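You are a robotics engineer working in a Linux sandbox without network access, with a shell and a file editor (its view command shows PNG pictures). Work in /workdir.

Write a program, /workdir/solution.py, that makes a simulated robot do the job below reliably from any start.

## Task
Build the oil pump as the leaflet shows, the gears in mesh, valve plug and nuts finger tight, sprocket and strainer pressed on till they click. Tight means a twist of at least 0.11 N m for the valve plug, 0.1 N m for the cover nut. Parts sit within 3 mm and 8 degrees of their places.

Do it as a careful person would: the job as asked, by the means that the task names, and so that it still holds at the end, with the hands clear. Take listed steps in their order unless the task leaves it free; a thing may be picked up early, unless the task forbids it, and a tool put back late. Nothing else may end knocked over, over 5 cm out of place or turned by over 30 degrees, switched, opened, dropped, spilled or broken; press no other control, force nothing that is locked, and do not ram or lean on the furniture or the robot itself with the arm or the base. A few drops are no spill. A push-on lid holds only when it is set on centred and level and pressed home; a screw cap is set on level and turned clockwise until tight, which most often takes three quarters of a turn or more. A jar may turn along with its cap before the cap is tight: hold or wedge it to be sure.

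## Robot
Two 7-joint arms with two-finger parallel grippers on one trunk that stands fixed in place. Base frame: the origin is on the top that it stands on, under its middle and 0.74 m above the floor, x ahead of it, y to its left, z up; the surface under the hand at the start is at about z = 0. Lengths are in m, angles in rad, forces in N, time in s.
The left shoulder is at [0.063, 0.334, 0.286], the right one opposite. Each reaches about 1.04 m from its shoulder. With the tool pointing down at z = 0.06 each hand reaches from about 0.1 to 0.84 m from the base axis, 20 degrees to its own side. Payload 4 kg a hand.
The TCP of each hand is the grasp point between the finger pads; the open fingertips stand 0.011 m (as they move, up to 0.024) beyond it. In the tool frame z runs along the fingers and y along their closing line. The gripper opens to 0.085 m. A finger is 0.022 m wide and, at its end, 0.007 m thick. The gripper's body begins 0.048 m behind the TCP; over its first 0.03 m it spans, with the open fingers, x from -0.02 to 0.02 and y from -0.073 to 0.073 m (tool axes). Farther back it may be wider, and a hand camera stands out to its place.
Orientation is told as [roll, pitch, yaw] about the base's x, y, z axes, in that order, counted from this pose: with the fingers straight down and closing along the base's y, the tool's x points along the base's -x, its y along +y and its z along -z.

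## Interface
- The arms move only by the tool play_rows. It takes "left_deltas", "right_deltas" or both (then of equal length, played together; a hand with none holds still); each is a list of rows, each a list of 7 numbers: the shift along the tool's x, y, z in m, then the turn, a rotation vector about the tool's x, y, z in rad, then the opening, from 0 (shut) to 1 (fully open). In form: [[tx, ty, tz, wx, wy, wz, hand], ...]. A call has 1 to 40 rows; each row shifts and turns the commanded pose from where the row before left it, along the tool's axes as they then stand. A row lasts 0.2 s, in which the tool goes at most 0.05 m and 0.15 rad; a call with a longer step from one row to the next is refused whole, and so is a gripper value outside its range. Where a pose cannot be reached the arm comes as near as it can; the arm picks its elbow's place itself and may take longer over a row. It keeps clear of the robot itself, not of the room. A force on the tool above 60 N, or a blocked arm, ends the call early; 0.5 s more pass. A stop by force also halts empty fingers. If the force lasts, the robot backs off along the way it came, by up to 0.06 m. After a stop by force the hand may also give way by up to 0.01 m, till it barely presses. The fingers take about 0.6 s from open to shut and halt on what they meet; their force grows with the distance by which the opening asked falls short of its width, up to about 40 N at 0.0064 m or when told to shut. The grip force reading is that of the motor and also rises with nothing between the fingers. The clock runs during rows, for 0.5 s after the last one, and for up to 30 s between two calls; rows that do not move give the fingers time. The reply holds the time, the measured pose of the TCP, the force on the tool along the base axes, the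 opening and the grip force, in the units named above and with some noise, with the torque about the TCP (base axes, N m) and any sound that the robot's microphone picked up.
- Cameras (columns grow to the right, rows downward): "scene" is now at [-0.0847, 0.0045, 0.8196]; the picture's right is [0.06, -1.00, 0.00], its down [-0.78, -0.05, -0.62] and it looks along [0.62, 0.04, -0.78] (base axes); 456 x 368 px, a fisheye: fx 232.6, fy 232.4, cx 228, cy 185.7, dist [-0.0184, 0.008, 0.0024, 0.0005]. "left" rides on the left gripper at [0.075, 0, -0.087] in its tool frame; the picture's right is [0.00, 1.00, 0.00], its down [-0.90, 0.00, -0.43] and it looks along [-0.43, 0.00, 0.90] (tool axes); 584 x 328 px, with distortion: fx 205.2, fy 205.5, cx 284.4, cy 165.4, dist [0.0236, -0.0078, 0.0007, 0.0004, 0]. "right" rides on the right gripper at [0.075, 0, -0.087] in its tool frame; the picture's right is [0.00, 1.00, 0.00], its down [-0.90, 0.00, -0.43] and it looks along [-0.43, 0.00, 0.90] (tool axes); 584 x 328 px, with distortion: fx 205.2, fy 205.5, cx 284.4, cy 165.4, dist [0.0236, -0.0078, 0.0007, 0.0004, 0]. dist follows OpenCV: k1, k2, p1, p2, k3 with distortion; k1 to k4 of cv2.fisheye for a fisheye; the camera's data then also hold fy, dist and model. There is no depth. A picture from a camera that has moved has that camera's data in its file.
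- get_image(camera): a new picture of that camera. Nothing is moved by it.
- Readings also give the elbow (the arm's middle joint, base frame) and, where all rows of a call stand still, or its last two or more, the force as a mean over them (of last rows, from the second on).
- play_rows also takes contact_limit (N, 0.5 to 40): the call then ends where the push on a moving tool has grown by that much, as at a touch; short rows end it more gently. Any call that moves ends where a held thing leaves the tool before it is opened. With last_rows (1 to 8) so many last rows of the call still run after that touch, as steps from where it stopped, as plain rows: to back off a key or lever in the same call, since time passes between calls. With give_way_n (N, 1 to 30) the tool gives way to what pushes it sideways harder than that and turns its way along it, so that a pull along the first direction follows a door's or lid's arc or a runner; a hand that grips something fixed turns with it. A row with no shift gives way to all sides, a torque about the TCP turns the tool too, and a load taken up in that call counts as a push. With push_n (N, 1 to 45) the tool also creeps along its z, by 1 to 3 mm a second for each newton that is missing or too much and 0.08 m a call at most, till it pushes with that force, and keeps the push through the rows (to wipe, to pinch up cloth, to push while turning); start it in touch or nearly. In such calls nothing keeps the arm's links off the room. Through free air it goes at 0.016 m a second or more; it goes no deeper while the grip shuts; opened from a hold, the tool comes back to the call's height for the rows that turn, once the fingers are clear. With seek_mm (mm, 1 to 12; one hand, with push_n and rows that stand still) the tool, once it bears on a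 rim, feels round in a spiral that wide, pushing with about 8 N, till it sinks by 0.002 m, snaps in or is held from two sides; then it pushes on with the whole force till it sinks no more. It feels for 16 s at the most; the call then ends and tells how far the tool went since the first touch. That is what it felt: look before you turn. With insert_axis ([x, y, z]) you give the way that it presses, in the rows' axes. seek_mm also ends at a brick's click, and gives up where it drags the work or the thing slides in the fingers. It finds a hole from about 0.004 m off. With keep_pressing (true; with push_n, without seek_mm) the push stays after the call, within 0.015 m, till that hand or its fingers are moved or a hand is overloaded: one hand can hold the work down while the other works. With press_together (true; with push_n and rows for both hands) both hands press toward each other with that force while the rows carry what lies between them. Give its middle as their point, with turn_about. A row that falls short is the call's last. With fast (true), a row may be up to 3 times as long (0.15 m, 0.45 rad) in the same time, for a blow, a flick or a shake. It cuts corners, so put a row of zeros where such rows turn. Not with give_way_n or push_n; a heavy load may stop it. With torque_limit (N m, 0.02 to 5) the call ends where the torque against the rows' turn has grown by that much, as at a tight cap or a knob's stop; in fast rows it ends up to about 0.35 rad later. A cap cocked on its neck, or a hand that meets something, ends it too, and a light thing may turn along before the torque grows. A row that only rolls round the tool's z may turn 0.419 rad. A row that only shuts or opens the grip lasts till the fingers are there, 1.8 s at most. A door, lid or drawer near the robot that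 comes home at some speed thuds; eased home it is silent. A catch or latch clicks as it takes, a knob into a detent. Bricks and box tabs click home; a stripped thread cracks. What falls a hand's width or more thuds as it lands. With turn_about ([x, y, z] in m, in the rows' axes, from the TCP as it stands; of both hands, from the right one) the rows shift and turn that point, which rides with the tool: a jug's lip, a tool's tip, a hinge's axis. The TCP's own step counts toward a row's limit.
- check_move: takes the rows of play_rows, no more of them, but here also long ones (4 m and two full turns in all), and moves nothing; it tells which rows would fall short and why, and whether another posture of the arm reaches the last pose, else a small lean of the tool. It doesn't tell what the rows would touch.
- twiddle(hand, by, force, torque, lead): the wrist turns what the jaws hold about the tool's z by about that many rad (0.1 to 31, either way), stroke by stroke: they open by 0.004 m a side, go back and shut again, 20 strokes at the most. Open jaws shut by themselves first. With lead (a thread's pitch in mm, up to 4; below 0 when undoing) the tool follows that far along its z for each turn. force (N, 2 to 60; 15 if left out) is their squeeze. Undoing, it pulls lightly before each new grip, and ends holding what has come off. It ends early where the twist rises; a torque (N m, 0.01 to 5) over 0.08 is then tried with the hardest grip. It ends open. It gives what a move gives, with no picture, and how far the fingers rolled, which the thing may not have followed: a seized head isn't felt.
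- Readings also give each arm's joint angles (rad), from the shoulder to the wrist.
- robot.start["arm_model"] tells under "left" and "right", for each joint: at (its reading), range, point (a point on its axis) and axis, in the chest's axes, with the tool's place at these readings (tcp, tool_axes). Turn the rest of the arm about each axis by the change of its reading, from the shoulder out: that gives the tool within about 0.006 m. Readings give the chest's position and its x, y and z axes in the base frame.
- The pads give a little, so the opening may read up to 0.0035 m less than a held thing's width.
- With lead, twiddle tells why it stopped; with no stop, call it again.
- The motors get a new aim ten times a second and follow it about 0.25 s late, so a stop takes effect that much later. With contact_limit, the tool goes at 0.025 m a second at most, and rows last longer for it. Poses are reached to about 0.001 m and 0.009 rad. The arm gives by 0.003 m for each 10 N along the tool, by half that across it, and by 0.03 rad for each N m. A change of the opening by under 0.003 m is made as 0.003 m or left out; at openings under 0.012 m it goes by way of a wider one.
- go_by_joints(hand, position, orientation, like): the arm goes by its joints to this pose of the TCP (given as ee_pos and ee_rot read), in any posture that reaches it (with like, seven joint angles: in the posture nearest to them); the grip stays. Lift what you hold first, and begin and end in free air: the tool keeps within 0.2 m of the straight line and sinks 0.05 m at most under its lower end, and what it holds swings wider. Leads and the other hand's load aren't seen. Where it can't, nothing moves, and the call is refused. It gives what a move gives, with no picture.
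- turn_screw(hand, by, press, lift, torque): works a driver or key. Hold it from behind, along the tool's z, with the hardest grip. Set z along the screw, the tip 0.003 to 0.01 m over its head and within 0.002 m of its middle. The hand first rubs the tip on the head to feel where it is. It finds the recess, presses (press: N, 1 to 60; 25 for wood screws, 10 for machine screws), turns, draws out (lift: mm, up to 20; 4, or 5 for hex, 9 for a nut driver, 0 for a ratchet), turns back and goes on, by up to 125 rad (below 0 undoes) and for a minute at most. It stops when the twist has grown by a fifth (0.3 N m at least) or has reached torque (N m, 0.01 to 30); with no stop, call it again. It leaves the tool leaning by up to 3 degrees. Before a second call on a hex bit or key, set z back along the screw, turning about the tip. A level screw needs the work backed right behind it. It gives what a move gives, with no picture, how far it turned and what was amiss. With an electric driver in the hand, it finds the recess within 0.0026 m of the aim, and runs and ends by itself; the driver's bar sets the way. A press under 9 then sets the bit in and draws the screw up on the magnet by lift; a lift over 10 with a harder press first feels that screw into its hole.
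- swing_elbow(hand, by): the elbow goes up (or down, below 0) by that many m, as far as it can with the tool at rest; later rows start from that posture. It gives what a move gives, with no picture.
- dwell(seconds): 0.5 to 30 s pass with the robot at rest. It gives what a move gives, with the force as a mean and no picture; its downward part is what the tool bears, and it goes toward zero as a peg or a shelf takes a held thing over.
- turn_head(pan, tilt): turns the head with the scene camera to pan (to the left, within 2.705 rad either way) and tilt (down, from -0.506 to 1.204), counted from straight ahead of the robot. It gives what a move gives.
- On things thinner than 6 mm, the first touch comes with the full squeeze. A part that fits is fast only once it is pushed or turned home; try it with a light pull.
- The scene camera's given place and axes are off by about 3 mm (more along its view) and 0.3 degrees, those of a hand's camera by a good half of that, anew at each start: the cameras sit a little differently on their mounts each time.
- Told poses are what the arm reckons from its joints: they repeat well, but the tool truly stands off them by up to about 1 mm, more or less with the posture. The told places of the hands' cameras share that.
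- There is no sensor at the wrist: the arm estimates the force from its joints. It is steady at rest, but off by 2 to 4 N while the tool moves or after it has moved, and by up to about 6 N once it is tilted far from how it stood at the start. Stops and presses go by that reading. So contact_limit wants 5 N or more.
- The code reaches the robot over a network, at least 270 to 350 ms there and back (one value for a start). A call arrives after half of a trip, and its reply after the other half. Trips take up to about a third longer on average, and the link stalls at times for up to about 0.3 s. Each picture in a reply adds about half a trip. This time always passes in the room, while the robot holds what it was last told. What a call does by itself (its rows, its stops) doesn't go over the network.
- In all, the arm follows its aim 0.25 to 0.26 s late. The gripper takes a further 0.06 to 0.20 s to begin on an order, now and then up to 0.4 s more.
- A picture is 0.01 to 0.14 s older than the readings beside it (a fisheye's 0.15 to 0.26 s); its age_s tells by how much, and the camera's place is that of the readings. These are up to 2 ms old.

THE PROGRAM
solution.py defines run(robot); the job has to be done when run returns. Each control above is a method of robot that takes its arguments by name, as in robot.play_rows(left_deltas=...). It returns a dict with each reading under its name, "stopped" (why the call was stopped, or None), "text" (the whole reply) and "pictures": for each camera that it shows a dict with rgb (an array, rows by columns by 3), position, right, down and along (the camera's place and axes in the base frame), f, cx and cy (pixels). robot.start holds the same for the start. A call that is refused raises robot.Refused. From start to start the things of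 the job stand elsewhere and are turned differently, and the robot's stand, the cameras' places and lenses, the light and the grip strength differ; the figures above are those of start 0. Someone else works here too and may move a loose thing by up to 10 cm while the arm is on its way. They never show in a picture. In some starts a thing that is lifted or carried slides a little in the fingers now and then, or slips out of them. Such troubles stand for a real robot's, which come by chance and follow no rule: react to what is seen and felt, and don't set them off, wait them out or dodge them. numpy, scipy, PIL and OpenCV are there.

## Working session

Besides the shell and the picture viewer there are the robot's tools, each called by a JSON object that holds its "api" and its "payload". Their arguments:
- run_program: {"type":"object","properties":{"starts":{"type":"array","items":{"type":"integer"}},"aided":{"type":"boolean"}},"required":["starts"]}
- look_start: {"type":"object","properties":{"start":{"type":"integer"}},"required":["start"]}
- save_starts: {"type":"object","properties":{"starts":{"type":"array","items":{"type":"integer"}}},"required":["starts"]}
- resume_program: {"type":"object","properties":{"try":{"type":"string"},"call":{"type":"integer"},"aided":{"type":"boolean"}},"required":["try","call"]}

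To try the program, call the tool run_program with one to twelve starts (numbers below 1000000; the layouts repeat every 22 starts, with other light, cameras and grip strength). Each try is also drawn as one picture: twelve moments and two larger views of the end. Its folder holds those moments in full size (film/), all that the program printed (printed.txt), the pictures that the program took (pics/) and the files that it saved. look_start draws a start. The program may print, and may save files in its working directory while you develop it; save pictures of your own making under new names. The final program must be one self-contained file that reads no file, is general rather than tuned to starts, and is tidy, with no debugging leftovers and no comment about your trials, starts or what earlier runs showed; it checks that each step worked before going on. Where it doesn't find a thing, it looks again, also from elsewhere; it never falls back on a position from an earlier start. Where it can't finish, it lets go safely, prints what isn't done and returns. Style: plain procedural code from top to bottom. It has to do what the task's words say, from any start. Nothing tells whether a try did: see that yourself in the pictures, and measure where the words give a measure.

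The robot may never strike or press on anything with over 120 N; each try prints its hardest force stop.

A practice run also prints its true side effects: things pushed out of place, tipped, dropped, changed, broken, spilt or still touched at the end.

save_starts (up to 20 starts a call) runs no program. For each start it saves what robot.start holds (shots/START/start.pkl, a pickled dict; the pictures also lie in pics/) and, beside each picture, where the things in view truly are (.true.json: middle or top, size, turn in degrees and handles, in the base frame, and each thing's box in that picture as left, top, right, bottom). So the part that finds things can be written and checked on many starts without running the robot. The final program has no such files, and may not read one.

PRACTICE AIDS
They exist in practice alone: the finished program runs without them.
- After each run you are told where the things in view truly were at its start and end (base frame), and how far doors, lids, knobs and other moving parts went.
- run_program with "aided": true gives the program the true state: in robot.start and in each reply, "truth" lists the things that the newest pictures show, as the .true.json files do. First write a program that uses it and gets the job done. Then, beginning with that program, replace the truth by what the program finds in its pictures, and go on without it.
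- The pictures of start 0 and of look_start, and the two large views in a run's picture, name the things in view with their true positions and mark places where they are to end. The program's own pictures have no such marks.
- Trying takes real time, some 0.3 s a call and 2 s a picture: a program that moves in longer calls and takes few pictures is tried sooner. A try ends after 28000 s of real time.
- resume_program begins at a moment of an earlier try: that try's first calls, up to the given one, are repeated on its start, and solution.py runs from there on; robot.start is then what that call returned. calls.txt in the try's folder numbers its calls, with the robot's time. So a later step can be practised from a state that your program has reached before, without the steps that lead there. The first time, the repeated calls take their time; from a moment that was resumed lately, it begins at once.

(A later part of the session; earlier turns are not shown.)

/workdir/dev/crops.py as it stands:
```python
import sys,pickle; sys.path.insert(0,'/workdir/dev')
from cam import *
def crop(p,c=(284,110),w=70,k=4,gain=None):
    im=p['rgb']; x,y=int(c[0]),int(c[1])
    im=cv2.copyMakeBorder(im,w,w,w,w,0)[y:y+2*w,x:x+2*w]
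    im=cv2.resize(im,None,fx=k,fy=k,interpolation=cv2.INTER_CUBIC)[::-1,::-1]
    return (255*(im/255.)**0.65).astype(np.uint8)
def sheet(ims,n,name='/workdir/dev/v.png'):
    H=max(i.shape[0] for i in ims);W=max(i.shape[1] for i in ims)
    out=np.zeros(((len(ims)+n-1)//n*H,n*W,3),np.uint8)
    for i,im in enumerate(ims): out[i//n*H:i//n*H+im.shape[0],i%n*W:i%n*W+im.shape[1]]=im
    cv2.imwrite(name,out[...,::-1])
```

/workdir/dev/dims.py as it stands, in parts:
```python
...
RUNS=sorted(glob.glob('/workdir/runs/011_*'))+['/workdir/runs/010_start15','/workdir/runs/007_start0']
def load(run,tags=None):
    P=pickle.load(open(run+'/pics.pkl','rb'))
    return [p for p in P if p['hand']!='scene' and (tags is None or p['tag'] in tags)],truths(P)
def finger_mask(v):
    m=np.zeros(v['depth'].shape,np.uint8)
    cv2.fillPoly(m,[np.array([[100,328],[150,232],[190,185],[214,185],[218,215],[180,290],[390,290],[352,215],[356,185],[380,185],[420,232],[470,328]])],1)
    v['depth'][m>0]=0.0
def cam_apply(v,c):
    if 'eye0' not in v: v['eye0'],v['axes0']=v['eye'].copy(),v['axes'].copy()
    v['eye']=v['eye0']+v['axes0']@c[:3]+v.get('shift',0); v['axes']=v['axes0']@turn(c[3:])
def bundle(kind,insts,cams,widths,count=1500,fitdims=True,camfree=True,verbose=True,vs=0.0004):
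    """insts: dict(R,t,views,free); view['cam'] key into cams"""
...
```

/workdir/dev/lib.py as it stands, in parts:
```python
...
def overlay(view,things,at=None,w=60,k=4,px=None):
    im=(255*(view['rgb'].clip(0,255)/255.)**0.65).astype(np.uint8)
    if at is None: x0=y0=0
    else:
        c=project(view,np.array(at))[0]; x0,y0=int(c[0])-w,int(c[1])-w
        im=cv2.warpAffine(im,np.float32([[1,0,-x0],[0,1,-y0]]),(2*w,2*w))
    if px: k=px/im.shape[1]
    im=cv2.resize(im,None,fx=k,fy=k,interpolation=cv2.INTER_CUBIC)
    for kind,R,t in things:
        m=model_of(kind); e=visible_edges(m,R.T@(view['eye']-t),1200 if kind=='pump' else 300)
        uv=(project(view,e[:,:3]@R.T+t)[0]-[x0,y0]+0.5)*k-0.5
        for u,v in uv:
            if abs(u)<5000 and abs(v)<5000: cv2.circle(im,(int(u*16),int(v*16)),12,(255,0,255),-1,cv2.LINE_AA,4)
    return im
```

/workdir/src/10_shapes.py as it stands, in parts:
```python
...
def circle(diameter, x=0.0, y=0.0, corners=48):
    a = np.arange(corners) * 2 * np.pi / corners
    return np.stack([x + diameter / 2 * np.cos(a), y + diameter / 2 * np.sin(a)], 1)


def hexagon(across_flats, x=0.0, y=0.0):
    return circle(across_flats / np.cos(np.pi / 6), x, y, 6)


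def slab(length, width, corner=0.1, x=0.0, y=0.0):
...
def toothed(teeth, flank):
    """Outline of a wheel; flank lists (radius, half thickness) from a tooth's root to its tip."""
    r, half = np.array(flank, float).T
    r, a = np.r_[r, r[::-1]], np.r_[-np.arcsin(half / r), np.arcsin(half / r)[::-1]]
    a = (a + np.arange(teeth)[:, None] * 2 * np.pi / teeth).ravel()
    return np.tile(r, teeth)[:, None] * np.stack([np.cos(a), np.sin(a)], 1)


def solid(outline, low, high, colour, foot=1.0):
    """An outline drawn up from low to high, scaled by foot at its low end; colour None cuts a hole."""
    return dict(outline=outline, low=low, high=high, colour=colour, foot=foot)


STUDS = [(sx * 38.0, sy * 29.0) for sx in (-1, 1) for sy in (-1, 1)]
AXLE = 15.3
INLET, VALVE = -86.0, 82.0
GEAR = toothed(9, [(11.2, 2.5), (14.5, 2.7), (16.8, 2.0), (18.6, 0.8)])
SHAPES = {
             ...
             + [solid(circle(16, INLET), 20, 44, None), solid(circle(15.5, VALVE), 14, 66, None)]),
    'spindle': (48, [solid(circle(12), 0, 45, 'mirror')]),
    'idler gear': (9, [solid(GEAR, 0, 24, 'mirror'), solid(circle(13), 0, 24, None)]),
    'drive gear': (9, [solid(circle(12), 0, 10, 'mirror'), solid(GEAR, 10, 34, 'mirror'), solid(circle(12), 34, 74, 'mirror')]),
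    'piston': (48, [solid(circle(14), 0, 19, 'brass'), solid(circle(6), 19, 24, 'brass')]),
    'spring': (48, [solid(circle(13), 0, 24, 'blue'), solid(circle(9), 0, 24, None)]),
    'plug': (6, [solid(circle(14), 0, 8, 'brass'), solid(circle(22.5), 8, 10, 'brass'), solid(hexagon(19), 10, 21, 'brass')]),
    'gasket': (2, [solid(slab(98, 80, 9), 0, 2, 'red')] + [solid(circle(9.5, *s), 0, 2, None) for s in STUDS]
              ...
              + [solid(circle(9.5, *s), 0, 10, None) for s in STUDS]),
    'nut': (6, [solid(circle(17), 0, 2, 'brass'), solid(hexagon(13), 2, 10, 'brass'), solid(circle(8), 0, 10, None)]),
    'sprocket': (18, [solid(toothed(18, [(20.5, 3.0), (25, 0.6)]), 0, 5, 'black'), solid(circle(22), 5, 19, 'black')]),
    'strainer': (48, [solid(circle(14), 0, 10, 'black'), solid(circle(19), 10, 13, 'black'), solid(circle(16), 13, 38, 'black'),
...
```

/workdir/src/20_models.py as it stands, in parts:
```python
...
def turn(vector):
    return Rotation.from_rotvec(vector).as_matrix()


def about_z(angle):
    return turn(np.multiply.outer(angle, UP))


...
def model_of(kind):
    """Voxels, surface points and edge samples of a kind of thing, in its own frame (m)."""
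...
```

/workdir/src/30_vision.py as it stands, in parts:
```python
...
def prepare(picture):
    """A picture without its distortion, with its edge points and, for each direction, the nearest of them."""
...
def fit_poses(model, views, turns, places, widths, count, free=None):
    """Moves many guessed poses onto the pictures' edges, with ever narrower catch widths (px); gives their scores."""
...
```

```bash
cd /workdir && python - <<'EOF'
s=open('src/10_shapes.py').read()
a=s.index("    'pump':"); b=s.index("    'spindle':")
s=s[:a]+'''    'pump': (1, [solid(slab(250, 124, 8, -4), 0, 10, 'plate'), solid(slab(91, 73, 7), 10, 50, 'steel'),
                 solid(slab(98, 80, 9), 50, 53, 'steel'), solid(slab(160, 20, 0.1, -5), 10, 32, 'steel'),
                 solid(circle(30, INLET), 10, 41, 'steel'), solid(circle(28, VALVE), 10, 67, 'steel')]
             + [solid(circle(7.6, *s), 53, 71, 'steel') for s in STUDS]
             + [solid(hexagon(10, sx * 111 - 4, sy * 48), 10, 16, 'steel') for sx in (-1, 1) for sy in (-1, 1)]
             + [solid(circle(39.4, s * AXLE), 29, 53, None) for s in (-1, 1)]
             + [solid(circle(12.2, s * AXLE), 18, 29, None) for s in (-1, 1)]
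             + [solid(circle(16, INLET), 20, 41, None), solid(circle(15, VALVE), 14, 67, None)]),
'''+s[b:]
s=s.replace("AXLE = 15.3","AXLE = 15.5").replace("-86.0, 82.0","-92.0, 82.0")
open('src/10_shapes.py','w').write(s)
EOF
python dev/dims.py | tail -n +12
```

```text
pump score 0.586
  plate  at   -4.0   -0.5 size  250.4  123.6 z  -6.6  10.1 | d [ 0.  -0.5  0.4 -0.4 -6.6  0.1] match 0.49
  steel  at    0.0   -0.1 size   91.2   73.3 z   9.9  50.0 | d [ 0.  -0.1  0.2  0.3 -0.1  0. ] match 0.41
  steel  at   -0.0    0.2 size   97.4   79.5 z  52.2  52.7 | d [-0.   0.2 -0.6 -0.5  2.2 -0.3] match 0.74
  steel  at   -5.0    0.2 size  160.0   20.2 z  12.4  31.1 | d [-0.   0.2 -0.   0.2  2.4 -0.9] match 0.34
  steel  at  -92.0   -0.0 size   30.1   30.2 z  11.6  41.1 | d [-0.  -0.   0.1  0.2  1.6  0.1] match 0.71
  steel  at   81.9    0.1 size   28.2   28.0 z  10.8  67.1 | d [-0.1  0.1  0.2 -0.   0.8  0.1] match 0.70
  steel  at  -38.0  -29.0 size    7.5    7.8 z  54.0  70.3 | d [-0.   0.  -0.1  0.2  1.  -0.7] match 0.59
  steel  at  -38.1   29.0 size    7.8    8.0 z  53.7  69.8 | d [-0.1  0.   0.2  0.4  0.7 -1.2] match 0.51
  steel  at   37.9  -28.9 size    7.5    7.3 z  53.8  70.8 | d [-0.1  0.1 -0.1 -0.3  0.8 -0.2] match 0.58
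  steel  at   37.9   29.1 size    7.5    7.7 z  53.9  70.2 | d [-0.1  0.1 -0.1  0.1  0.9 -0.8] match 0.60
  steel  at -114.9  -48.2 size   10.7    9.0 z   8.5  16.1 | d [ 0.1 -0.2 -0.9 -1.  -1.5  0.1] match 0.50
  steel  at -114.7   47.8 size   11.3    9.6 z   9.0  16.1 | d [ 0.3 -0.2 -0.3 -0.4 -1.   0.1] match 0.42
  steel  at  106.9  -47.9 size   10.3    9.0 z   8.7  16.6 | d [-0.1  0.1 -1.3 -1.  -1.3  0.6] match 0.50
  steel  at  106.9   48.0 size   10.5    9.5 z   8.6  16.2 | d [-0.1 -0.  -1.  -0.5 -1.4  0.2] match 0.44
  None   at  -15.5    0.1 size   39.4   39.7 z  28.0  52.1 | d [-0.   0.1  0.   0.3 -1.  -0.9] match 0.62
  None   at   15.5    0.1 size   39.6   39.6 z  27.6  52.4 | d [-0.   0.1  0.2  0.2 -1.4 -0.6] match 0.66
  None   at  -15.7    0.0 size   12.0   11.9 z  17.5  28.9 | d [-0.2  0.  -0.2 -0.3 -0.5 -0.1] match 0.62
  None   at   15.6    0.1 size   12.0   11.9 z  17.5  28.9 | d [ 0.1  0.1 -0.2 -0.3 -0.5 -0.1] match 0.61
  None   at  -91.9   -0.1 size   16.3   16.6 z  20.5  40.1 | d [ 0.1 -0.1  0.3  0.6  0.5 -0.9] match 0.64
  None   at   82.2   -0.0 size   15.0   15.0 z  14.1  66.2 | d [ 0.2 -0.  -0.  -0.   0.1 -0.8] match 0.70
[ 0.2874 -0.1635  0.    ] -1.5724 [ 0.8  1.5  1.8 -3.   2.2  1.6] [ 0.2 -0.2 -2.8  1.8  0.3 -0.4] 0.00021
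[0.2375 0.1873 0.    ] -1.5729 [ 0.8  1.3  0.8 -3.7  0.1  0.8] [-0.8  1.2 -0.3 -3.1  2.7  2.2] 0.00042
[ 0.2879 -0.1619  0.    ] -1.5709 [ 0.7 -2.   1.1  1.3  3.3  0.5] [ 2.2 -0.1  3.4 -2.5  5.3  0.5] 0.00032
[0.1862 0.1368 0.    ] -1.5742 [-2.  -2.3  0.1  0.  -3.  -1.8] [ 0.9  1.6 -3.5  1.4 -0.4  3.5] 0.00039
[ 0.2866 -0.1627  0.    ] -1.5718 [-0.7  1.2  1.6  1.9  0.7  0.2] [ 1.8  0.1  0.1  2.4  3.6 -1.5] 0.00028
[ 0.2863 -0.1619  0.    ] -1.5704 [-0.4  0.4  0.3  1.1  3.8  0.8] [ 0.   1.9 -1.6 -1.6  3.6  3.1] 0.0004
[ 0.2878 -0.1625  0.    ] -1.5748 [ 0.  -0.5  2.5 -1.5  2.2 -3.1] [-0.5  1.4  0.9 -3.2 -1.1  2.5] 0.00042
[ 0.2375 -0.1121  0.    ] -1.5725 [ 0.  -1.3 -2.3 -1.7  0.2 -1. ] [ 1.4  1.8 -1.1 -3.8  1.7  1. ] 0.00028
[ 0.2879 -0.1615  0.    ] -1.5705 [ 1.4  2.   1.  -1.7  2.5 -0.7] [-1.2  1.3 -1.3 -4.3 -0.2  1.7] 0.00038
[ 0.2867 -0.1625 -0.    ] -1.5726 [-0.7  0.8 -1.2  2.9 -0.5  0.1] [-0.8  1.1  2.   0.7  0.3  1.1] 0.00038
[ 0.1875 -0.0614  0.    ] -1.5719 [ 0.7  0.  -2.7 -0.5 -0.9  0.2] [ 0.6  0.1 -5.7 -2.4  1.6 -0.6] 0.00027
```

View /workdir/dev/v.png

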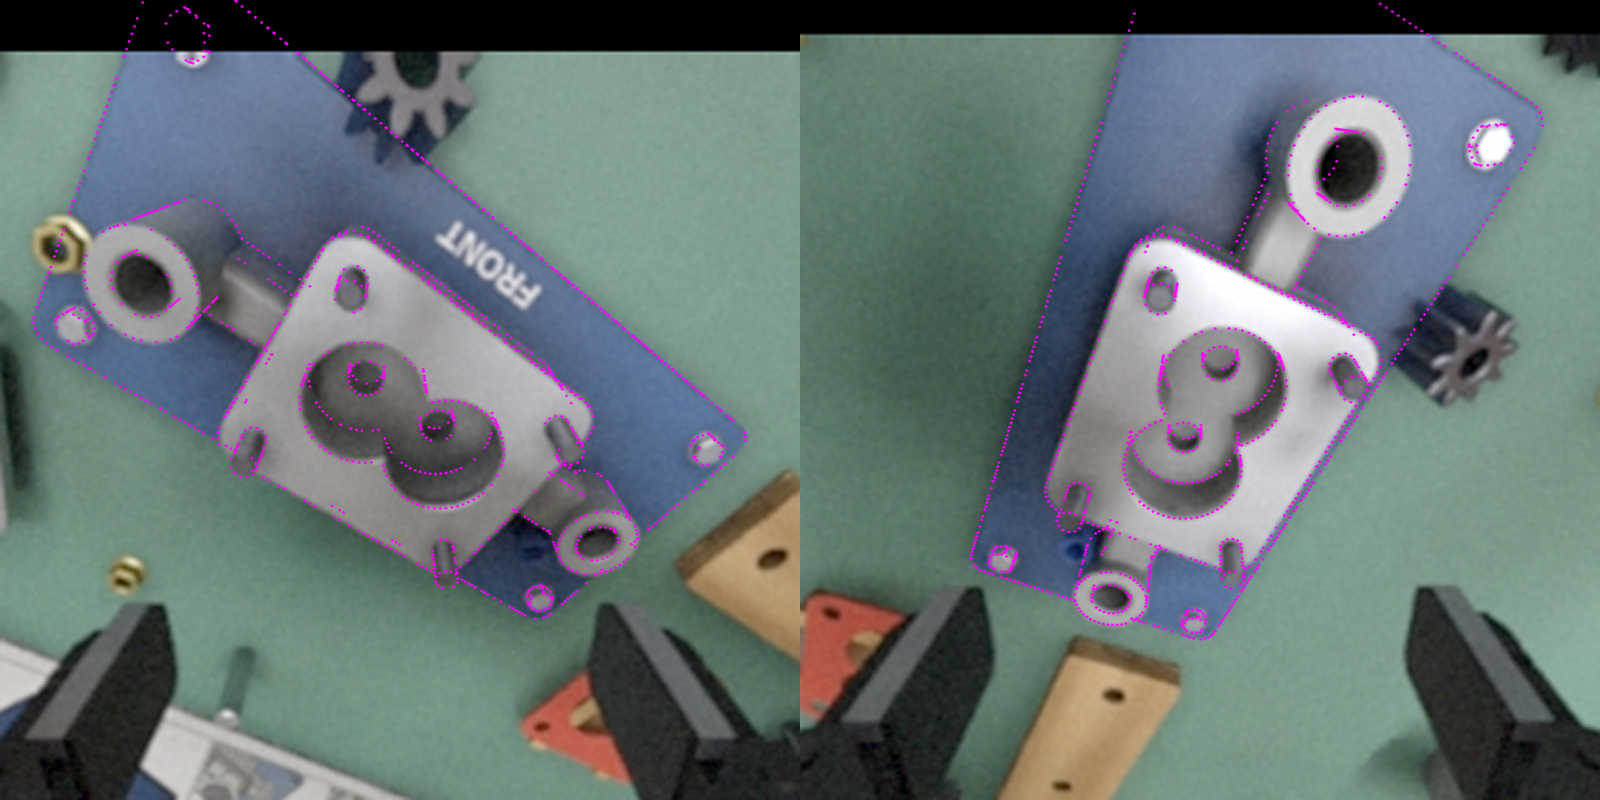

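```bash
cd /workdir && python - <<'EOF'
s=open('src/10_shapes.py').read()
s=s.replace("solid(slab(98, 80, 9), 50, 53,","solid(slab(97.5, 79.5, 9), 48, 52.5,").replace("7), 10, 50,","7), 10, 48,").replace("*s), 53, 71","*s), 52.5, 70.5").replace("circle(39.4, s * AXLE), 29, 53","circle(39.6, s * AXLE), 28.5, 52.5").replace("18, 29, None","14, 28.5, None").replace("-5), 10, 32","-5), 10, 31").replace("circle(16, INLET)","circle(16.4, INLET)")
open('src/10_shapes.py','w').write(s)
EOF
cat > dev/dims2.py <<'EOF'
exec(open('/workdir/dev/dims.py').read().split("if __name__")[0])
cams,pumps=pickle.load(open('/workdir/dev/cams.pkl','rb'))
cams[RUNS[-1],'right']=cams[RUNS[0],'right']
kinds=sys.argv[1:]
DATA=[]
for run in RUNS:
    P,T=load(run); DATA.append((run,P,T))
@functools.cache
def getview(r,i):
    run,P,T=DATA[r]; v=prepare(P[i]); v['cam']=(run,P[i]['hand']); finger_mask(v); cam_apply(v,cams[v['cam']]); v['nearest']=v['nearest'].astype(np.uint16); del v['soft']; v['rgb']=v['rgb'].astype(np.uint8); return v
ims=[]
for kind in kinds:
    m=model_of(kind); insts=[]
    for r,(run,P,T) in enumerate(DATA):
        for t in T:
            if t['kind']!=kind or (t['tilt']>1 and kind!='strainer'): continue
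            c=np.array(t['centre']); V=[]
            for i,p in enumerate(P):
                loc=np.array([p['right'],p['down'],p['along']])@(c-p['position']); u=loc[:2]/loc[2]*205+[284,165]
                if loc[2]>0 and 40<u[0]<540 and 15<u[1]<185 and np.linalg.norm(loc)<0.36: V.append((np.linalg.norm(loc),dict(getview(r,i))))
            V=[v for d,v in sorted(V,key=lambda x:x[0])[:5]]
            if len(V)<2: continue
            if kind=='strainer': Rs=about_z(np.arange(0,6.28,0.2))@turn([0,np.radians(t['tilt']),0]); free=np.ones(6); ts=c-Rs@(m['middle']+[0,0,0.008])
            else: Rs=about_z(np.arange(0,2*np.pi/m['fold']-0.01,0.15)); free=np.array([1,1,0,0,0,m['fold']<48.]); ts=np.tile([c[0],c[1],round(c[2]-t['size'][2]/2,3)],(len(Rs),1))
            R,tt,s=fit_poses(m,V,Rs,ts,[4,3,2,1.5,1,1],200,free); k=s.argmax()
            insts.append(dict(R=R[k],t=tt[k],views=V,free=free,c=c,s=s[k],d=np.linalg.norm(V[0]['eye']-c)))
    for i in insts:
        for v in i['views']: v['shift']=np.zeros(3)
    bundle(kind,insts,dict(cams),[2,2,1.5,1.5,1,1,1,.7,.7,.7],count=400,camfree=False,vs=0.0003)
    print('   n',len(insts),'err',np.mean([i['t'][:2]-i['c'][:2] for i in insts],0)*1e3,np.std([i['t'][:2]-i['c'][:2] for i in insts],0)*1e3,'s',np.round([i['s'] for i in insts][:14],2))
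    if kind=='strainer': print([(np.degrees(np.arccos(i['R'][2,2])).round(1),(i['t']*1e3).round(1)[2]) for i in insts])
    i=min(insts,key=lambda i:i['d'])
    for v in i['views'][:2]: ims.append(overlay(v,[(kind,i['R'],i['t'])],i['t']+i['R']@m['middle'],w=int(m['size']*0.6*205/np.linalg.norm(v['eye']-i['c']))+6,px=400))
sheet(ims,4)
EOF
time python dev/dims2.py spindle "idler gear" "drive gear" piston spring plug nut sprocket
```

```text
spindle score 0.531
  mirror at    0.0    0.0 size   11.6   11.7 z   0.7  43.8 | d [ 0.   0.  -0.4 -0.3  0.7 -1.2] match 0.56
   n 11 err [ 0.2294 -0.3662] [0.8859 0.8584] s [0.53 0.44 0.52 0.5  0.62 0.62 0.6  0.3  0.49 0.41 0.62]
idler gear score 0.416
  mirror at    0.4   -0.0 size   35.5   36.1 z   0.4  24.4 | d [-0.  -0.  -0.8 -0.7  0.4  0.4] match 0.39
  None   at    0.0    0.0 size   12.6   12.6 z  -0.1  24.5 | d [ 0.   0.  -0.4 -0.4 -0.1  0.5] match 0.58
   n 8 err [-0.0372  0.0359] [0.8529 0.7594] s [0.48 0.47 0.43 0.55 0.49 0.47 0.5  0.33]
drive gear score 0.413
  mirror at    0.2    0.2 size   11.9   11.9 z   0.4  10.0 | d [ 0.2  0.2 -0.1 -0.1  0.4 -0. ] match 0.23
  mirror at    0.3   -0.1 size   35.6   36.3 z  11.6  35.3 | d [-0.1 -0.1 -0.7 -0.6  1.6  1.3] match 0.39
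  mirror at   -0.1   -0.1 size   11.6   11.6 z  35.4  73.1 | d [-0.1 -0.1 -0.4 -0.4  1.4 -0.9] match 0.48
   n 10 err [ 0.4472 -0.2539] [0.6373 0.5818] s [0.49 0.35 0.48 0.38 0.38 0.36 0.39 0.54 0.49 0.42]
piston score 0.538
  brass  at    0.0    0.1 size   13.8   13.6 z   1.1  19.5 | d [ 0.   0.1 -0.2 -0.4  1.1  0.5] match 0.62
  brass  at   -0.0   -0.1 size    6.6    5.9 z  19.7  24.3 | d [-0.  -0.1  0.6 -0.1  0.7  0.3] match 0.31
   n 10 err [ 0.1917 -0.4497] [0.7132 1.0082] s [0.72 0.51 0.59 0.42 0.68 0.62 0.68 0.63 0.48 0.51]
spring score 0.476
  blue   at    0.2    0.1 size   12.0   12.3 z   1.6  21.9 | d [ 0.2  0.1 -1.  -0.7  1.6 -2.1] match 0.46
  None   at   -0.2   -0.1 size    8.4    8.4 z   0.2  24.0 | d [-0.2 -0.1 -0.6 -0.6  0.2 -0. ] match 0.52
   n 12 err [ 0.3421 -0.5072] [0.6302 0.6393] s [0.43 0.41 0.48 0.36 0.39 0.44 0.41 0.33 0.39 0.45 0.48 0.42]
plug score 0.542
  brass  at   -0.6    0.1 size   13.6   13.9 z   1.6   8.0 | d [-0.6  0.1 -0.4 -0.1  1.6  0. ] match 0.37
  brass  at    0.3   -0.0 size   22.8   22.4 z   9.2   9.2 | d [ 0.3 -0.   0.3 -0.1  1.2 -0.8] match 0.58
  brass  at    0.3   -0.1 size   21.2   18.2 z   9.5  21.7 | d [ 0.3 -0.1 -0.7 -0.8 -0.5  0.7] match 0.54
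   n 11 err [-0.069  -0.5951] [0.7669 0.7184] s [0.6  0.67 0.5  0.48 0.61 0.59 0.49 0.62 0.64 0.55 0.51]
nut score 0.466
  brass  at    0.0   -0.0 size   17.0   16.7 z   1.4   1.5 | d [ 0.  -0.  -0.  -0.3  1.4 -0.5] match 0.44
  brass  at   -0.0    0.0 size   15.2   13.1 z   3.7  10.1 | d [-0.   0.   0.2  0.1  1.7  0.1] match 0.46
  None   at   -0.0   -0.0 size    7.7    7.8 z   0.4  10.2 | d [-0.  -0.  -0.3 -0.2  0.4  0.2] match 0.53
   n 42 err [ 0.3954 -0.5096] [0.6708 0.7117] s [0.52 0.55 0.56 0.56 0.54 0.6  0.5  0.56 0.5  0.49 0.51 0.41 0.34 0.52]
sprocket score 0.228
  black  at   -0.1   -0.3 size   49.6   48.8 z   0.4   5.8 | d [-0.1 -0.3 -0.4 -0.6  0.4  0.8] match 0.18
  black  at    0.1    0.3 size   22.1   21.9 z   5.7  19.0 | d [ 0.1  0.3  0.1 -0.1  0.7  0. ] match 0.40
   n 5 err [0.3393 0.0544] [0.7381 0.2914] s [0.28 0.3  0.33 0.31 0.26]
real	0m15.206s
user	0m14.623s
sys	0m1.010s
```

View /workdir/dev/v.png

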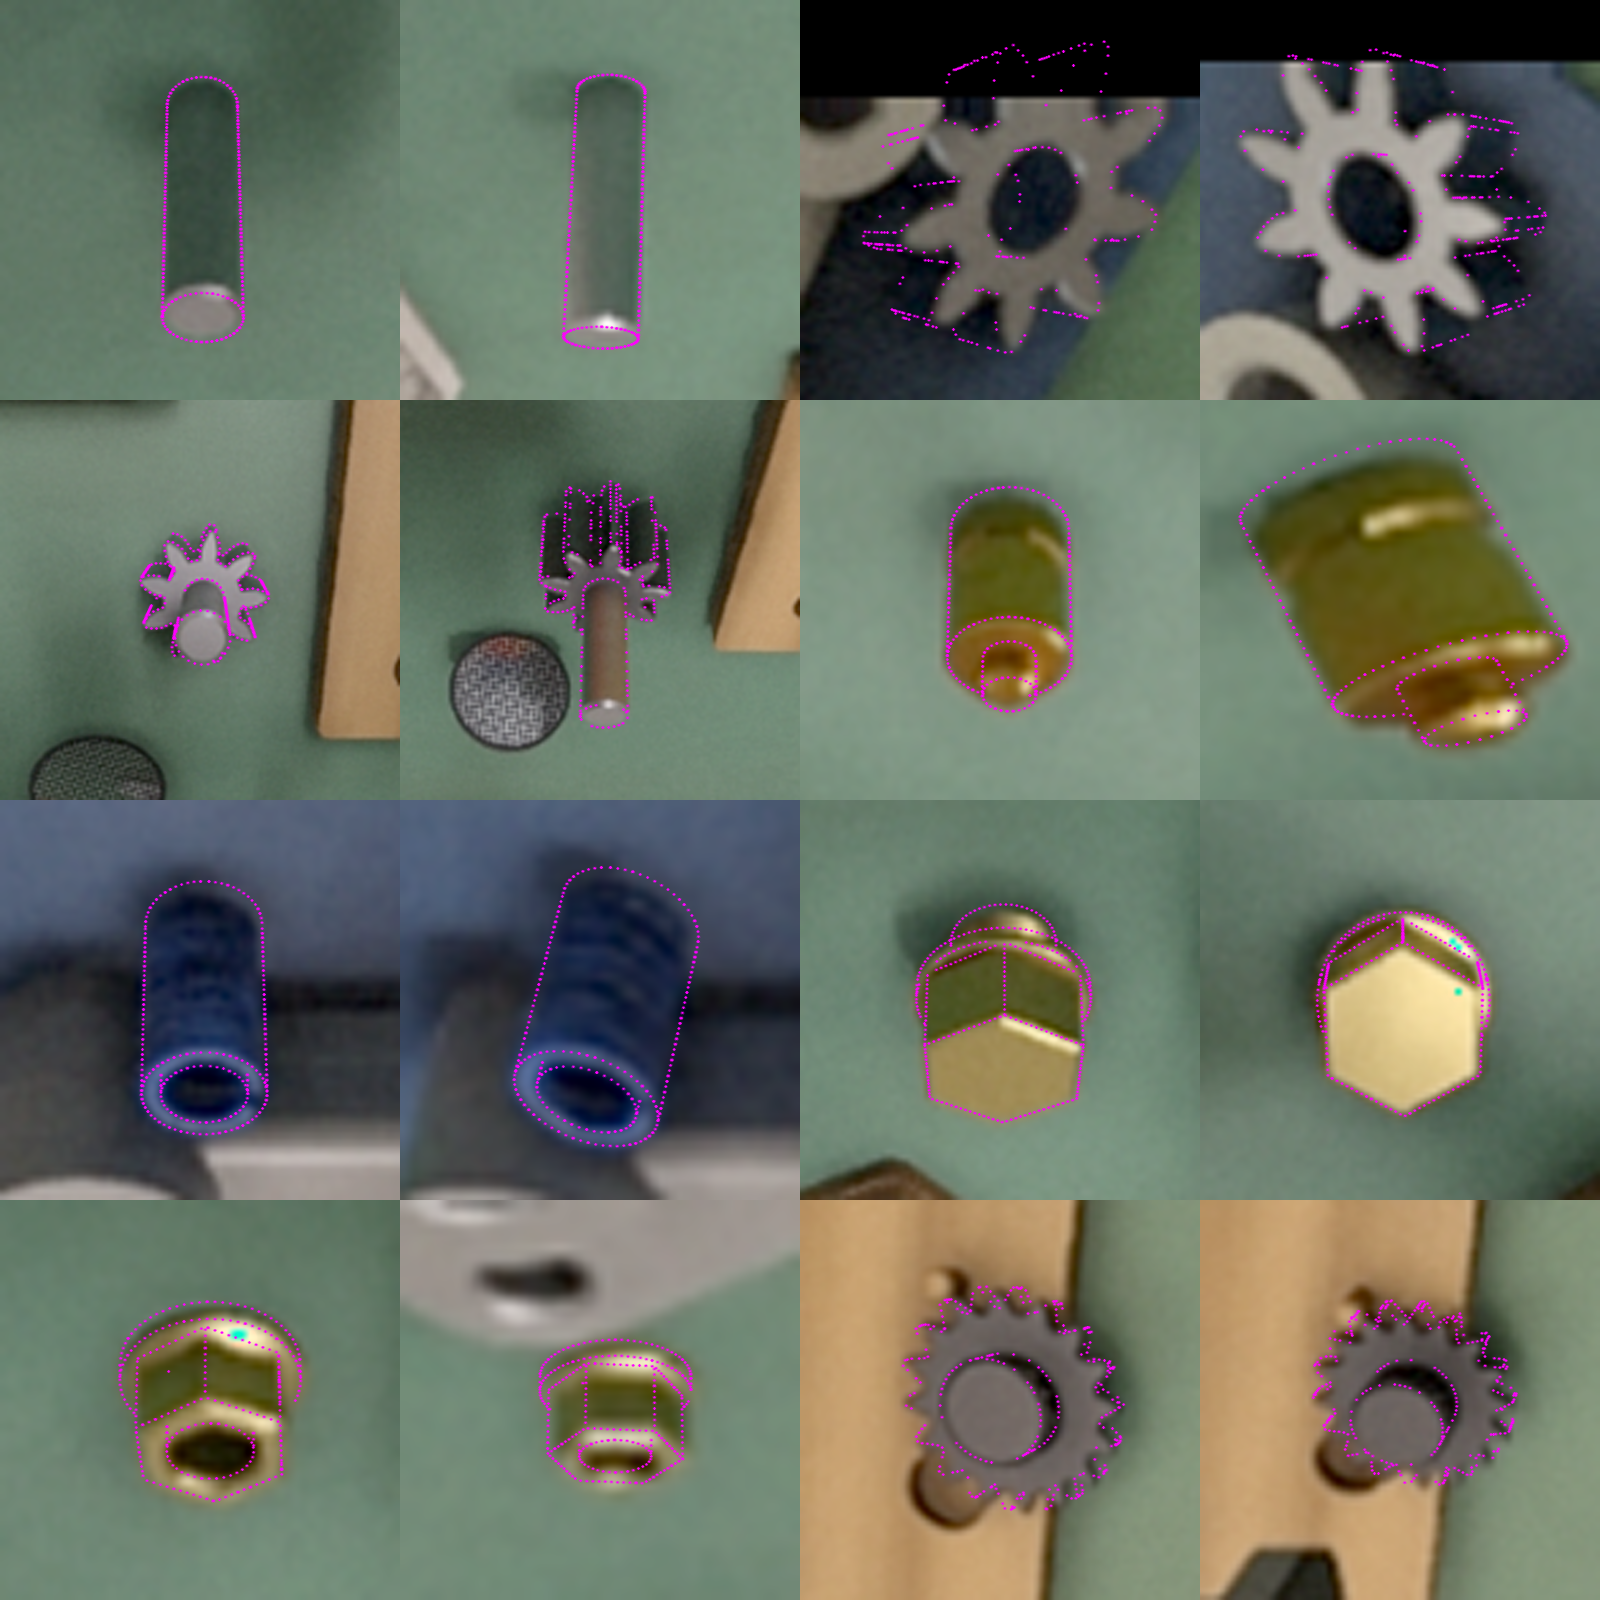

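```bash
cd /workdir && python - <<'EOF'
s=open('src/10_shapes.py').read()
s=s.replace("solid(circle(12), 0, 45, 'mirror')","solid(circle(11.8), 0.5, 44.3, 'mirror')")
s=s.replace("[(11.2, 2.5), (14.5, 2.7), (16.8, 2.0), (18.6, 0.8)]","[(11.2, 2.3), (14.2, 2.45), (16.5, 1.7), (18.4, 0.6)]")
s=s.replace("solid(GEAR, 0, 24, 'mirror'), solid(circle(13), 0, 24, None)","solid(GEAR, 0, 24, 'mirror'), solid(circle(12.6), 0, 24, None)")
s=s.replace("solid(circle(12), 0, 10, 'mirror'), solid(GEAR, 10, 34, 'mirror'), solid(circle(12), 34, 74, 'mirror')","solid(circle(11.8), 0, 11.5, 'mirror'), solid(GEAR, 11.5, 35.5, 'mirror'), solid(circle(11.8), 35.5, 73.5, 'mirror')")
s=s.replace("solid(circle(14), 0, 19, 'brass'), solid(circle(6), 19, 24, 'brass')","solid(circle(13.8), 1, 19.5, 'brass'), solid(circle(6.5), 19.5, 24, 'brass')")
s=s.replace("solid(circle(13), 0, 24, 'blue'), solid(circle(9), 0, 24, None)","solid(circle(12.4), 0.5, 23.5, 'blue'), solid(circle(8.6), 0.5, 23.5, None)")
s=s.replace("solid(circle(14), 0, 8, 'brass'), solid(circle(22.5), 8, 10, 'brass'), solid(hexagon(19), 10, 21, 'brass')","solid(circle(13.8), 0.5, 8.5, 'brass'), solid(circle(22.5), 8.5, 10, 'brass'), solid(hexagon(18.5), 10, 21.3, 'brass')")
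s=s.replace("solid(circle(17), 0, 2, 'brass'), solid(hexagon(13), 2, 10, 'brass'), solid(circle(8), 0, 10, None)","solid(circle(17), 0, 2, 'brass'), solid(hexagon(13), 2, 10, 'brass'), solid(circle(7.8), 0, 10, None)")
s=s.replace("(18, [solid(toothed(18, [(20.5, 3.0), (25, 0.6)]), 0, 5, 'black'), solid(circle(22), 5, 19, 'black')])","(20, [solid(toothed(20, [(21, 2.4), (25, 0.6)]), 0, 5.5, 'black'), solid(circle(22), 5.5, 19, 'black')])")
open('src/10_shapes.py','w').write(s)
EOF
sed -i 's/(255\*(view\[.rgb.\].clip(0,255)\/255.)\*\*0.65).astype(np.uint8)/(255*(view["rgb"].clip(0,255)\/255.)**0.65).astype(np.uint8)/; s/im=cv2.resize(im,None,fx=k,fy=k,interpolation=cv2.INTER_CUBIC)/im=cv2.resize(im,None,fx=k,fy=k,interpolation=cv2.INTER_CUBIC)/' dev/lib.py
time python dev/dims2.py sprocket strainer gasket cover "gear block" "valve block" rest "drive gear"
```

```text
sprocket score 0.201
  black  at    0.1   -0.1 size   49.7   49.6 z   0.5   5.9 | d [ 0.1 -0.1 -0.3 -0.4  0.5  0.4] match 0.16
  black  at   -0.1    0.1 size   22.0   22.3 z   5.7  18.9 | d [-0.1  0.1  0.   0.3  0.2 -0.1] match 0.38
   n 5 err [ 0.4617 -0.0468] [0.8626 0.4471] s [0.25 0.27 0.31 0.3  0.24]
strainer score 0.276
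  black  at    0.1   -0.0 size   14.0   14.6 z   1.5  10.0 | d [ 0.1 -0.  -0.   0.6  1.5  0. ] match 0.26
  black  at   -0.1    0.0 size   19.1   19.1 z   9.7  12.9 | d [-0.1  0.   0.1  0.1 -0.3 -0.1] match 0.30
  black  at   -0.7   -0.2 size   16.9   18.1 z  12.7  38.0 | d [-0.7 -0.2  0.9  2.1 -0.3  0. ] match 0.34
  black  at   -0.1    0.1 size   47.5   47.5 z  38.0  46.1 | d [-0.1  0.1 -0.  -0.   0.   0.1] match 0.05
  black  at    0.7    0.2 size   47.9   47.7 z  46.1  56.9 | d [ 0.7  0.2  0.4  0.2  0.1 -1.1] match 0.26
   n 10 err [1.1229 0.0205] [17.4399 25.8834] s [0.33 0.34 0.35 0.19 0.36 0.28 0.22 0.35 0.3  0.35]
[(np.float64(64.2), np.float64(3.7)), (np.float64(76.8), np.float64(13.4)), (np.float64(62.7), np.float64(1.6)), (np.float64(59.7), np.float64(0.4)), (np.float64(74.0), np.float64(9.6)), (np.float64(69.8), np.float64(2.8)), (np.float64(71.6), np.float64(4.1)), (np.float64(61.3), np.float64(-5.2)), (np.float64(68.6), np.float64(3.2)), (np.float64(68.2), np.float64(1.6))]
gasket score 0.718
  red    at    0.0   -0.0 size   98.4   80.2 z   1.3   1.7 | d [ 0.  -0.   0.4  0.2  1.3 -0.3] match 0.72
  None   at  -38.0  -29.0 size    8.6    8.6 z   1.2   1.8 | d [-0.  -0.  -0.9 -0.9  1.2 -0.2] match 0.77
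  None   at  -38.1   29.1 size    8.6    8.6 z   0.8   1.9 | d [-0.1  0.1 -0.9 -0.9  0.8 -0.1] match 0.81
  None   at   38.0  -29.1 size    8.5    8.5 z   0.8   1.8 | d [ 0.  -0.1 -1.  -1.   0.8 -0.2] match 0.69
  None   at   38.0   29.1 size    8.5    8.4 z   0.8   1.8 | d [-0.   0.1 -1.  -1.1  0.8 -0.2] match 0.78
  None   at  -15.4   -0.0 size   40.8   40.3 z   1.0   1.4 | d [ 0.1 -0.   0.8  0.3  1.  -0.6] match 0.72
  None   at   15.5    0.0 size   40.5   40.3 z   1.5   1.7 | d [ 0.   0.   0.5  0.3  1.5 -0.3] match 0.68
   n 10 err [ 0.5539 -0.3717] [0.7859 0.7931] s [0.72 0.69 0.62 0.57 0.72 0.74 0.63 0.68 0.67 0.6 ]
cover score 0.586
  steel  at   -0.0    0.0 size   97.0   79.1 z   1.1   9.5 | d [-0.   0.  -1.  -0.9  1.1 -0.5] match 0.59
  steel  at  -15.6   -0.1 size   26.0   25.9 z  10.2  22.2 | d [-0.1 -0.1 -0.  -0.1  0.2  1.2] match 0.62
  steel  at   15.6   -0.0 size   17.7   17.6 z  10.1  13.7 | d [ 0.1 -0.  -1.3 -1.4  0.1  0.7] match 0.55
  None   at  -15.6   -0.0 size   12.8   12.6 z   0.1  21.7 | d [-0.1 -0.  -0.2 -0.4  0.1  0.7] match 0.69
  None   at  -37.9  -29.0 size    9.5    9.3 z   0.0   9.5 | d [ 0.1 -0.   0.  -0.2  0.  -0.5] match 0.56
  None   at  -38.0   29.0 size    9.5    9.3 z  -0.0   9.5 | d [-0.   0.   0.  -0.2 -0.  -0.5] match 0.58
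  None   at   38.1  -28.9 size    9.7    9.5 z   0.1   9.5 | d [ 0.1  0.1  0.2  0.   0.1 -0.5] match 0.61
  None   at   38.0   29.0 size    9.7    9.5 z   0.0   9.4 | d [ 0.   0.   0.2 -0.   0.  -0.6] match 0.51
   n 7 err [ 0.1536 -0.3322] [0.8043 0.9049] s [0.49 0.55 0.5  0.62 0.5  0.43 0.45]
gear block score 0.717
  wood   at    0.0    0.0 size  209.7   63.7 z  -1.6  16.6 | d [ 0.   0.  -0.3 -0.3 -1.6  0.6] match 0.72
   n 12 err [ 0.2618 -0.438 ] [1.0275 0.6   ] s [0.83 0.64 0.84 0.74 0.8  0.81 0.91 0.61 0.83 0.83 0.66 0.61]
valve block score 0.781
  wood   at    0.0    0.0 size  209.6   75.8 z  -0.4  12.7 | d [ 0.   0.  -0.4 -0.2 -0.4  0.7] match 0.79
   n 12 err [ 0.2493 -0.4907] [0.793  0.8514] s [0.84 0.74 0.91 0.69 0.88 0.86 0.91 0.7  0.9  0.84 0.77 0.63]
rest score 0.383
  wood   at    0.1   -0.2 size   66.7   84.3 z   1.9   5.2 | d [ 0.1 -0.2  0.7  4.3  1.9  1.2] match 0.31
  wood   at  -26.0    0.1 size   10.0   91.4 z   2.0  16.8 | d [-2.   0.1 -0.  -0.6 -2.   0.8] match 0.46
  wood   at   25.9    0.1 size    9.8   91.5 z   5.9  16.6 | d [ 1.9  0.1 -0.2 -0.5  1.9  0.6] match 0.39
   n 23 err [ 0.6237 -0.7384] [1.9261 1.071 ] s [0.18 0.18 0.21 0.29 0.17 0.24 0.18 0.29 0.19 0.28 0.18 0.27 0.26 0.23]
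drive gear score 0.425
  mirror at    0.2    0.1 size   11.7   11.6 z   0.4  11.5 | d [ 0.2  0.1 -0.1 -0.2  0.4 -0. ] match 0.18
  mirror at    0.3   -0.1 size   35.8   36.3 z  11.9  35.6 | d [-0.1 -0.1 -0.1 -0.1  0.4  0.1] match 0.41
  mirror at   -0.1   -0.0 size   11.6   11.6 z  35.9  73.2 | d [-0.1 -0.  -0.2 -0.2  0.4 -0.3] match 0.49
   n 10 err [ 0.4968 -0.341 ] [0.6216 0.5917] s [0.52 0.4  0.54 0.49 0.41 0.42 0.46 0.56 0.52 0.5 ]
real	0m18.674s
user	0m18.792s
sys	0m0.934s
```

View /workdir/dev/v.png

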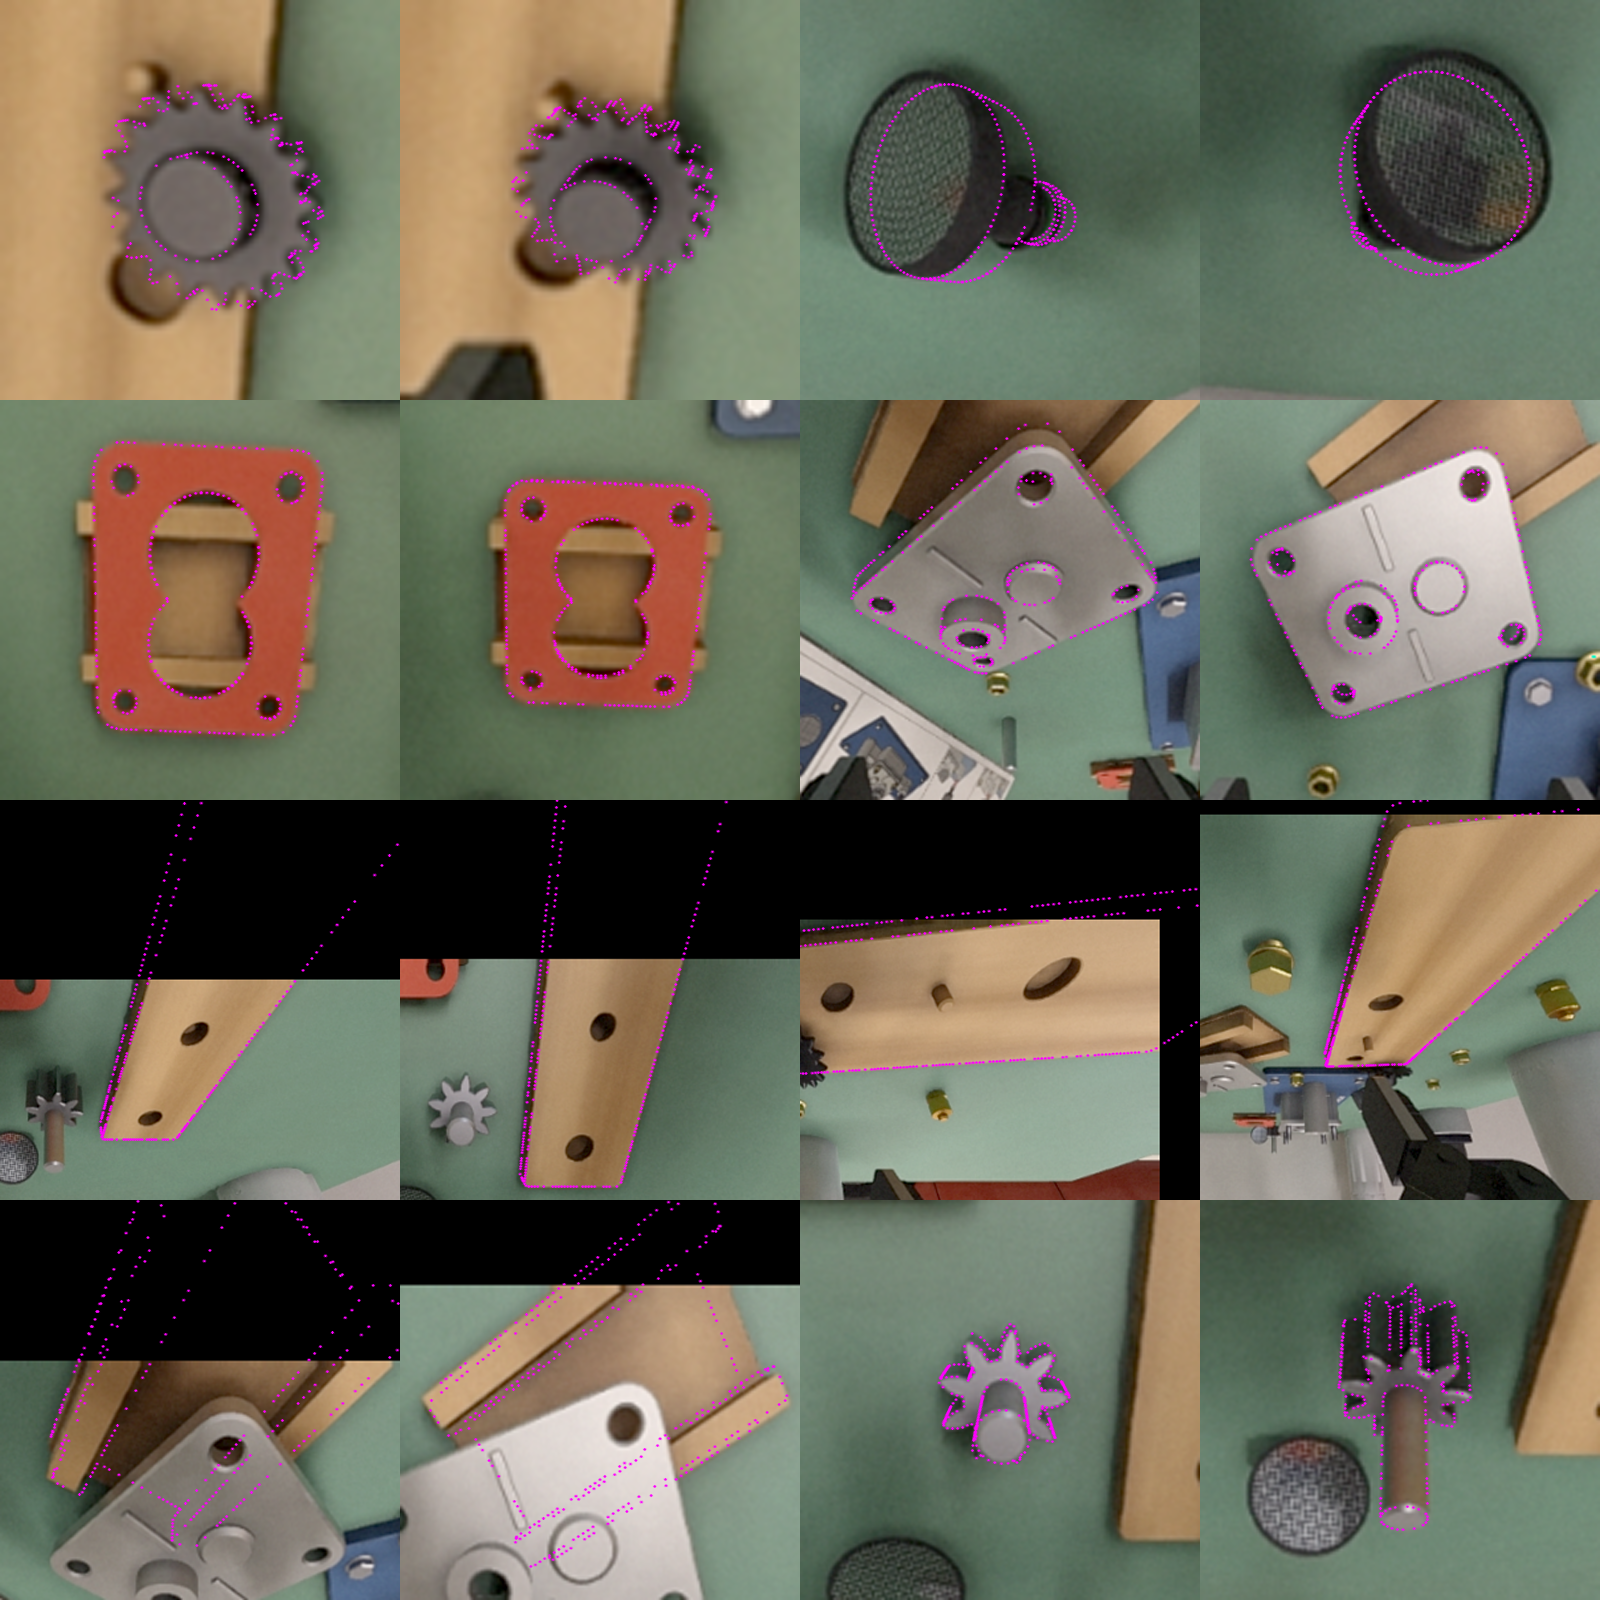

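```bash
cd /workdir && cat > dev/t2.py <<'EOF'
exec(open('/workdir/dev/dims2.py').read().split("ims=[]")[0])
ims=[]
for kind,n in (('strainer',15),('sprocket',5)):
    L=[]
    for r,(run,P,T) in enumerate(DATA):
        for t in T:
            if t['kind']!=kind: continue
            c=np.array(t['centre'])
            for i,p in enumerate(P):
                loc=np.array([p['right'],p['down'],p['along']])@(c-p['position']); u=loc[:2]/loc[2]*205+[284,165]
                if loc[2]>0 and 60<u[0]<520 and 25<u[1]<175: L.append((np.linalg.norm(loc),r,i,c))
    for d,r,i,c in sorted(L,key=lambda x:x[0])[:n]:
        v=dict(getview(r,i)); v['rgb']=255*(v['rgb']/255.)**0.75
        im=overlay(v,[],c,w=int(0.05*205/d),px=320); cv2.putText(im,'%d %d %.2f'%(r,i,d),(5,20),0,0.6,(255,255,0),1); ims.append(im)
sheet(ims,5)
EOF
python dev/t2.py
```

```text
(no output)
```

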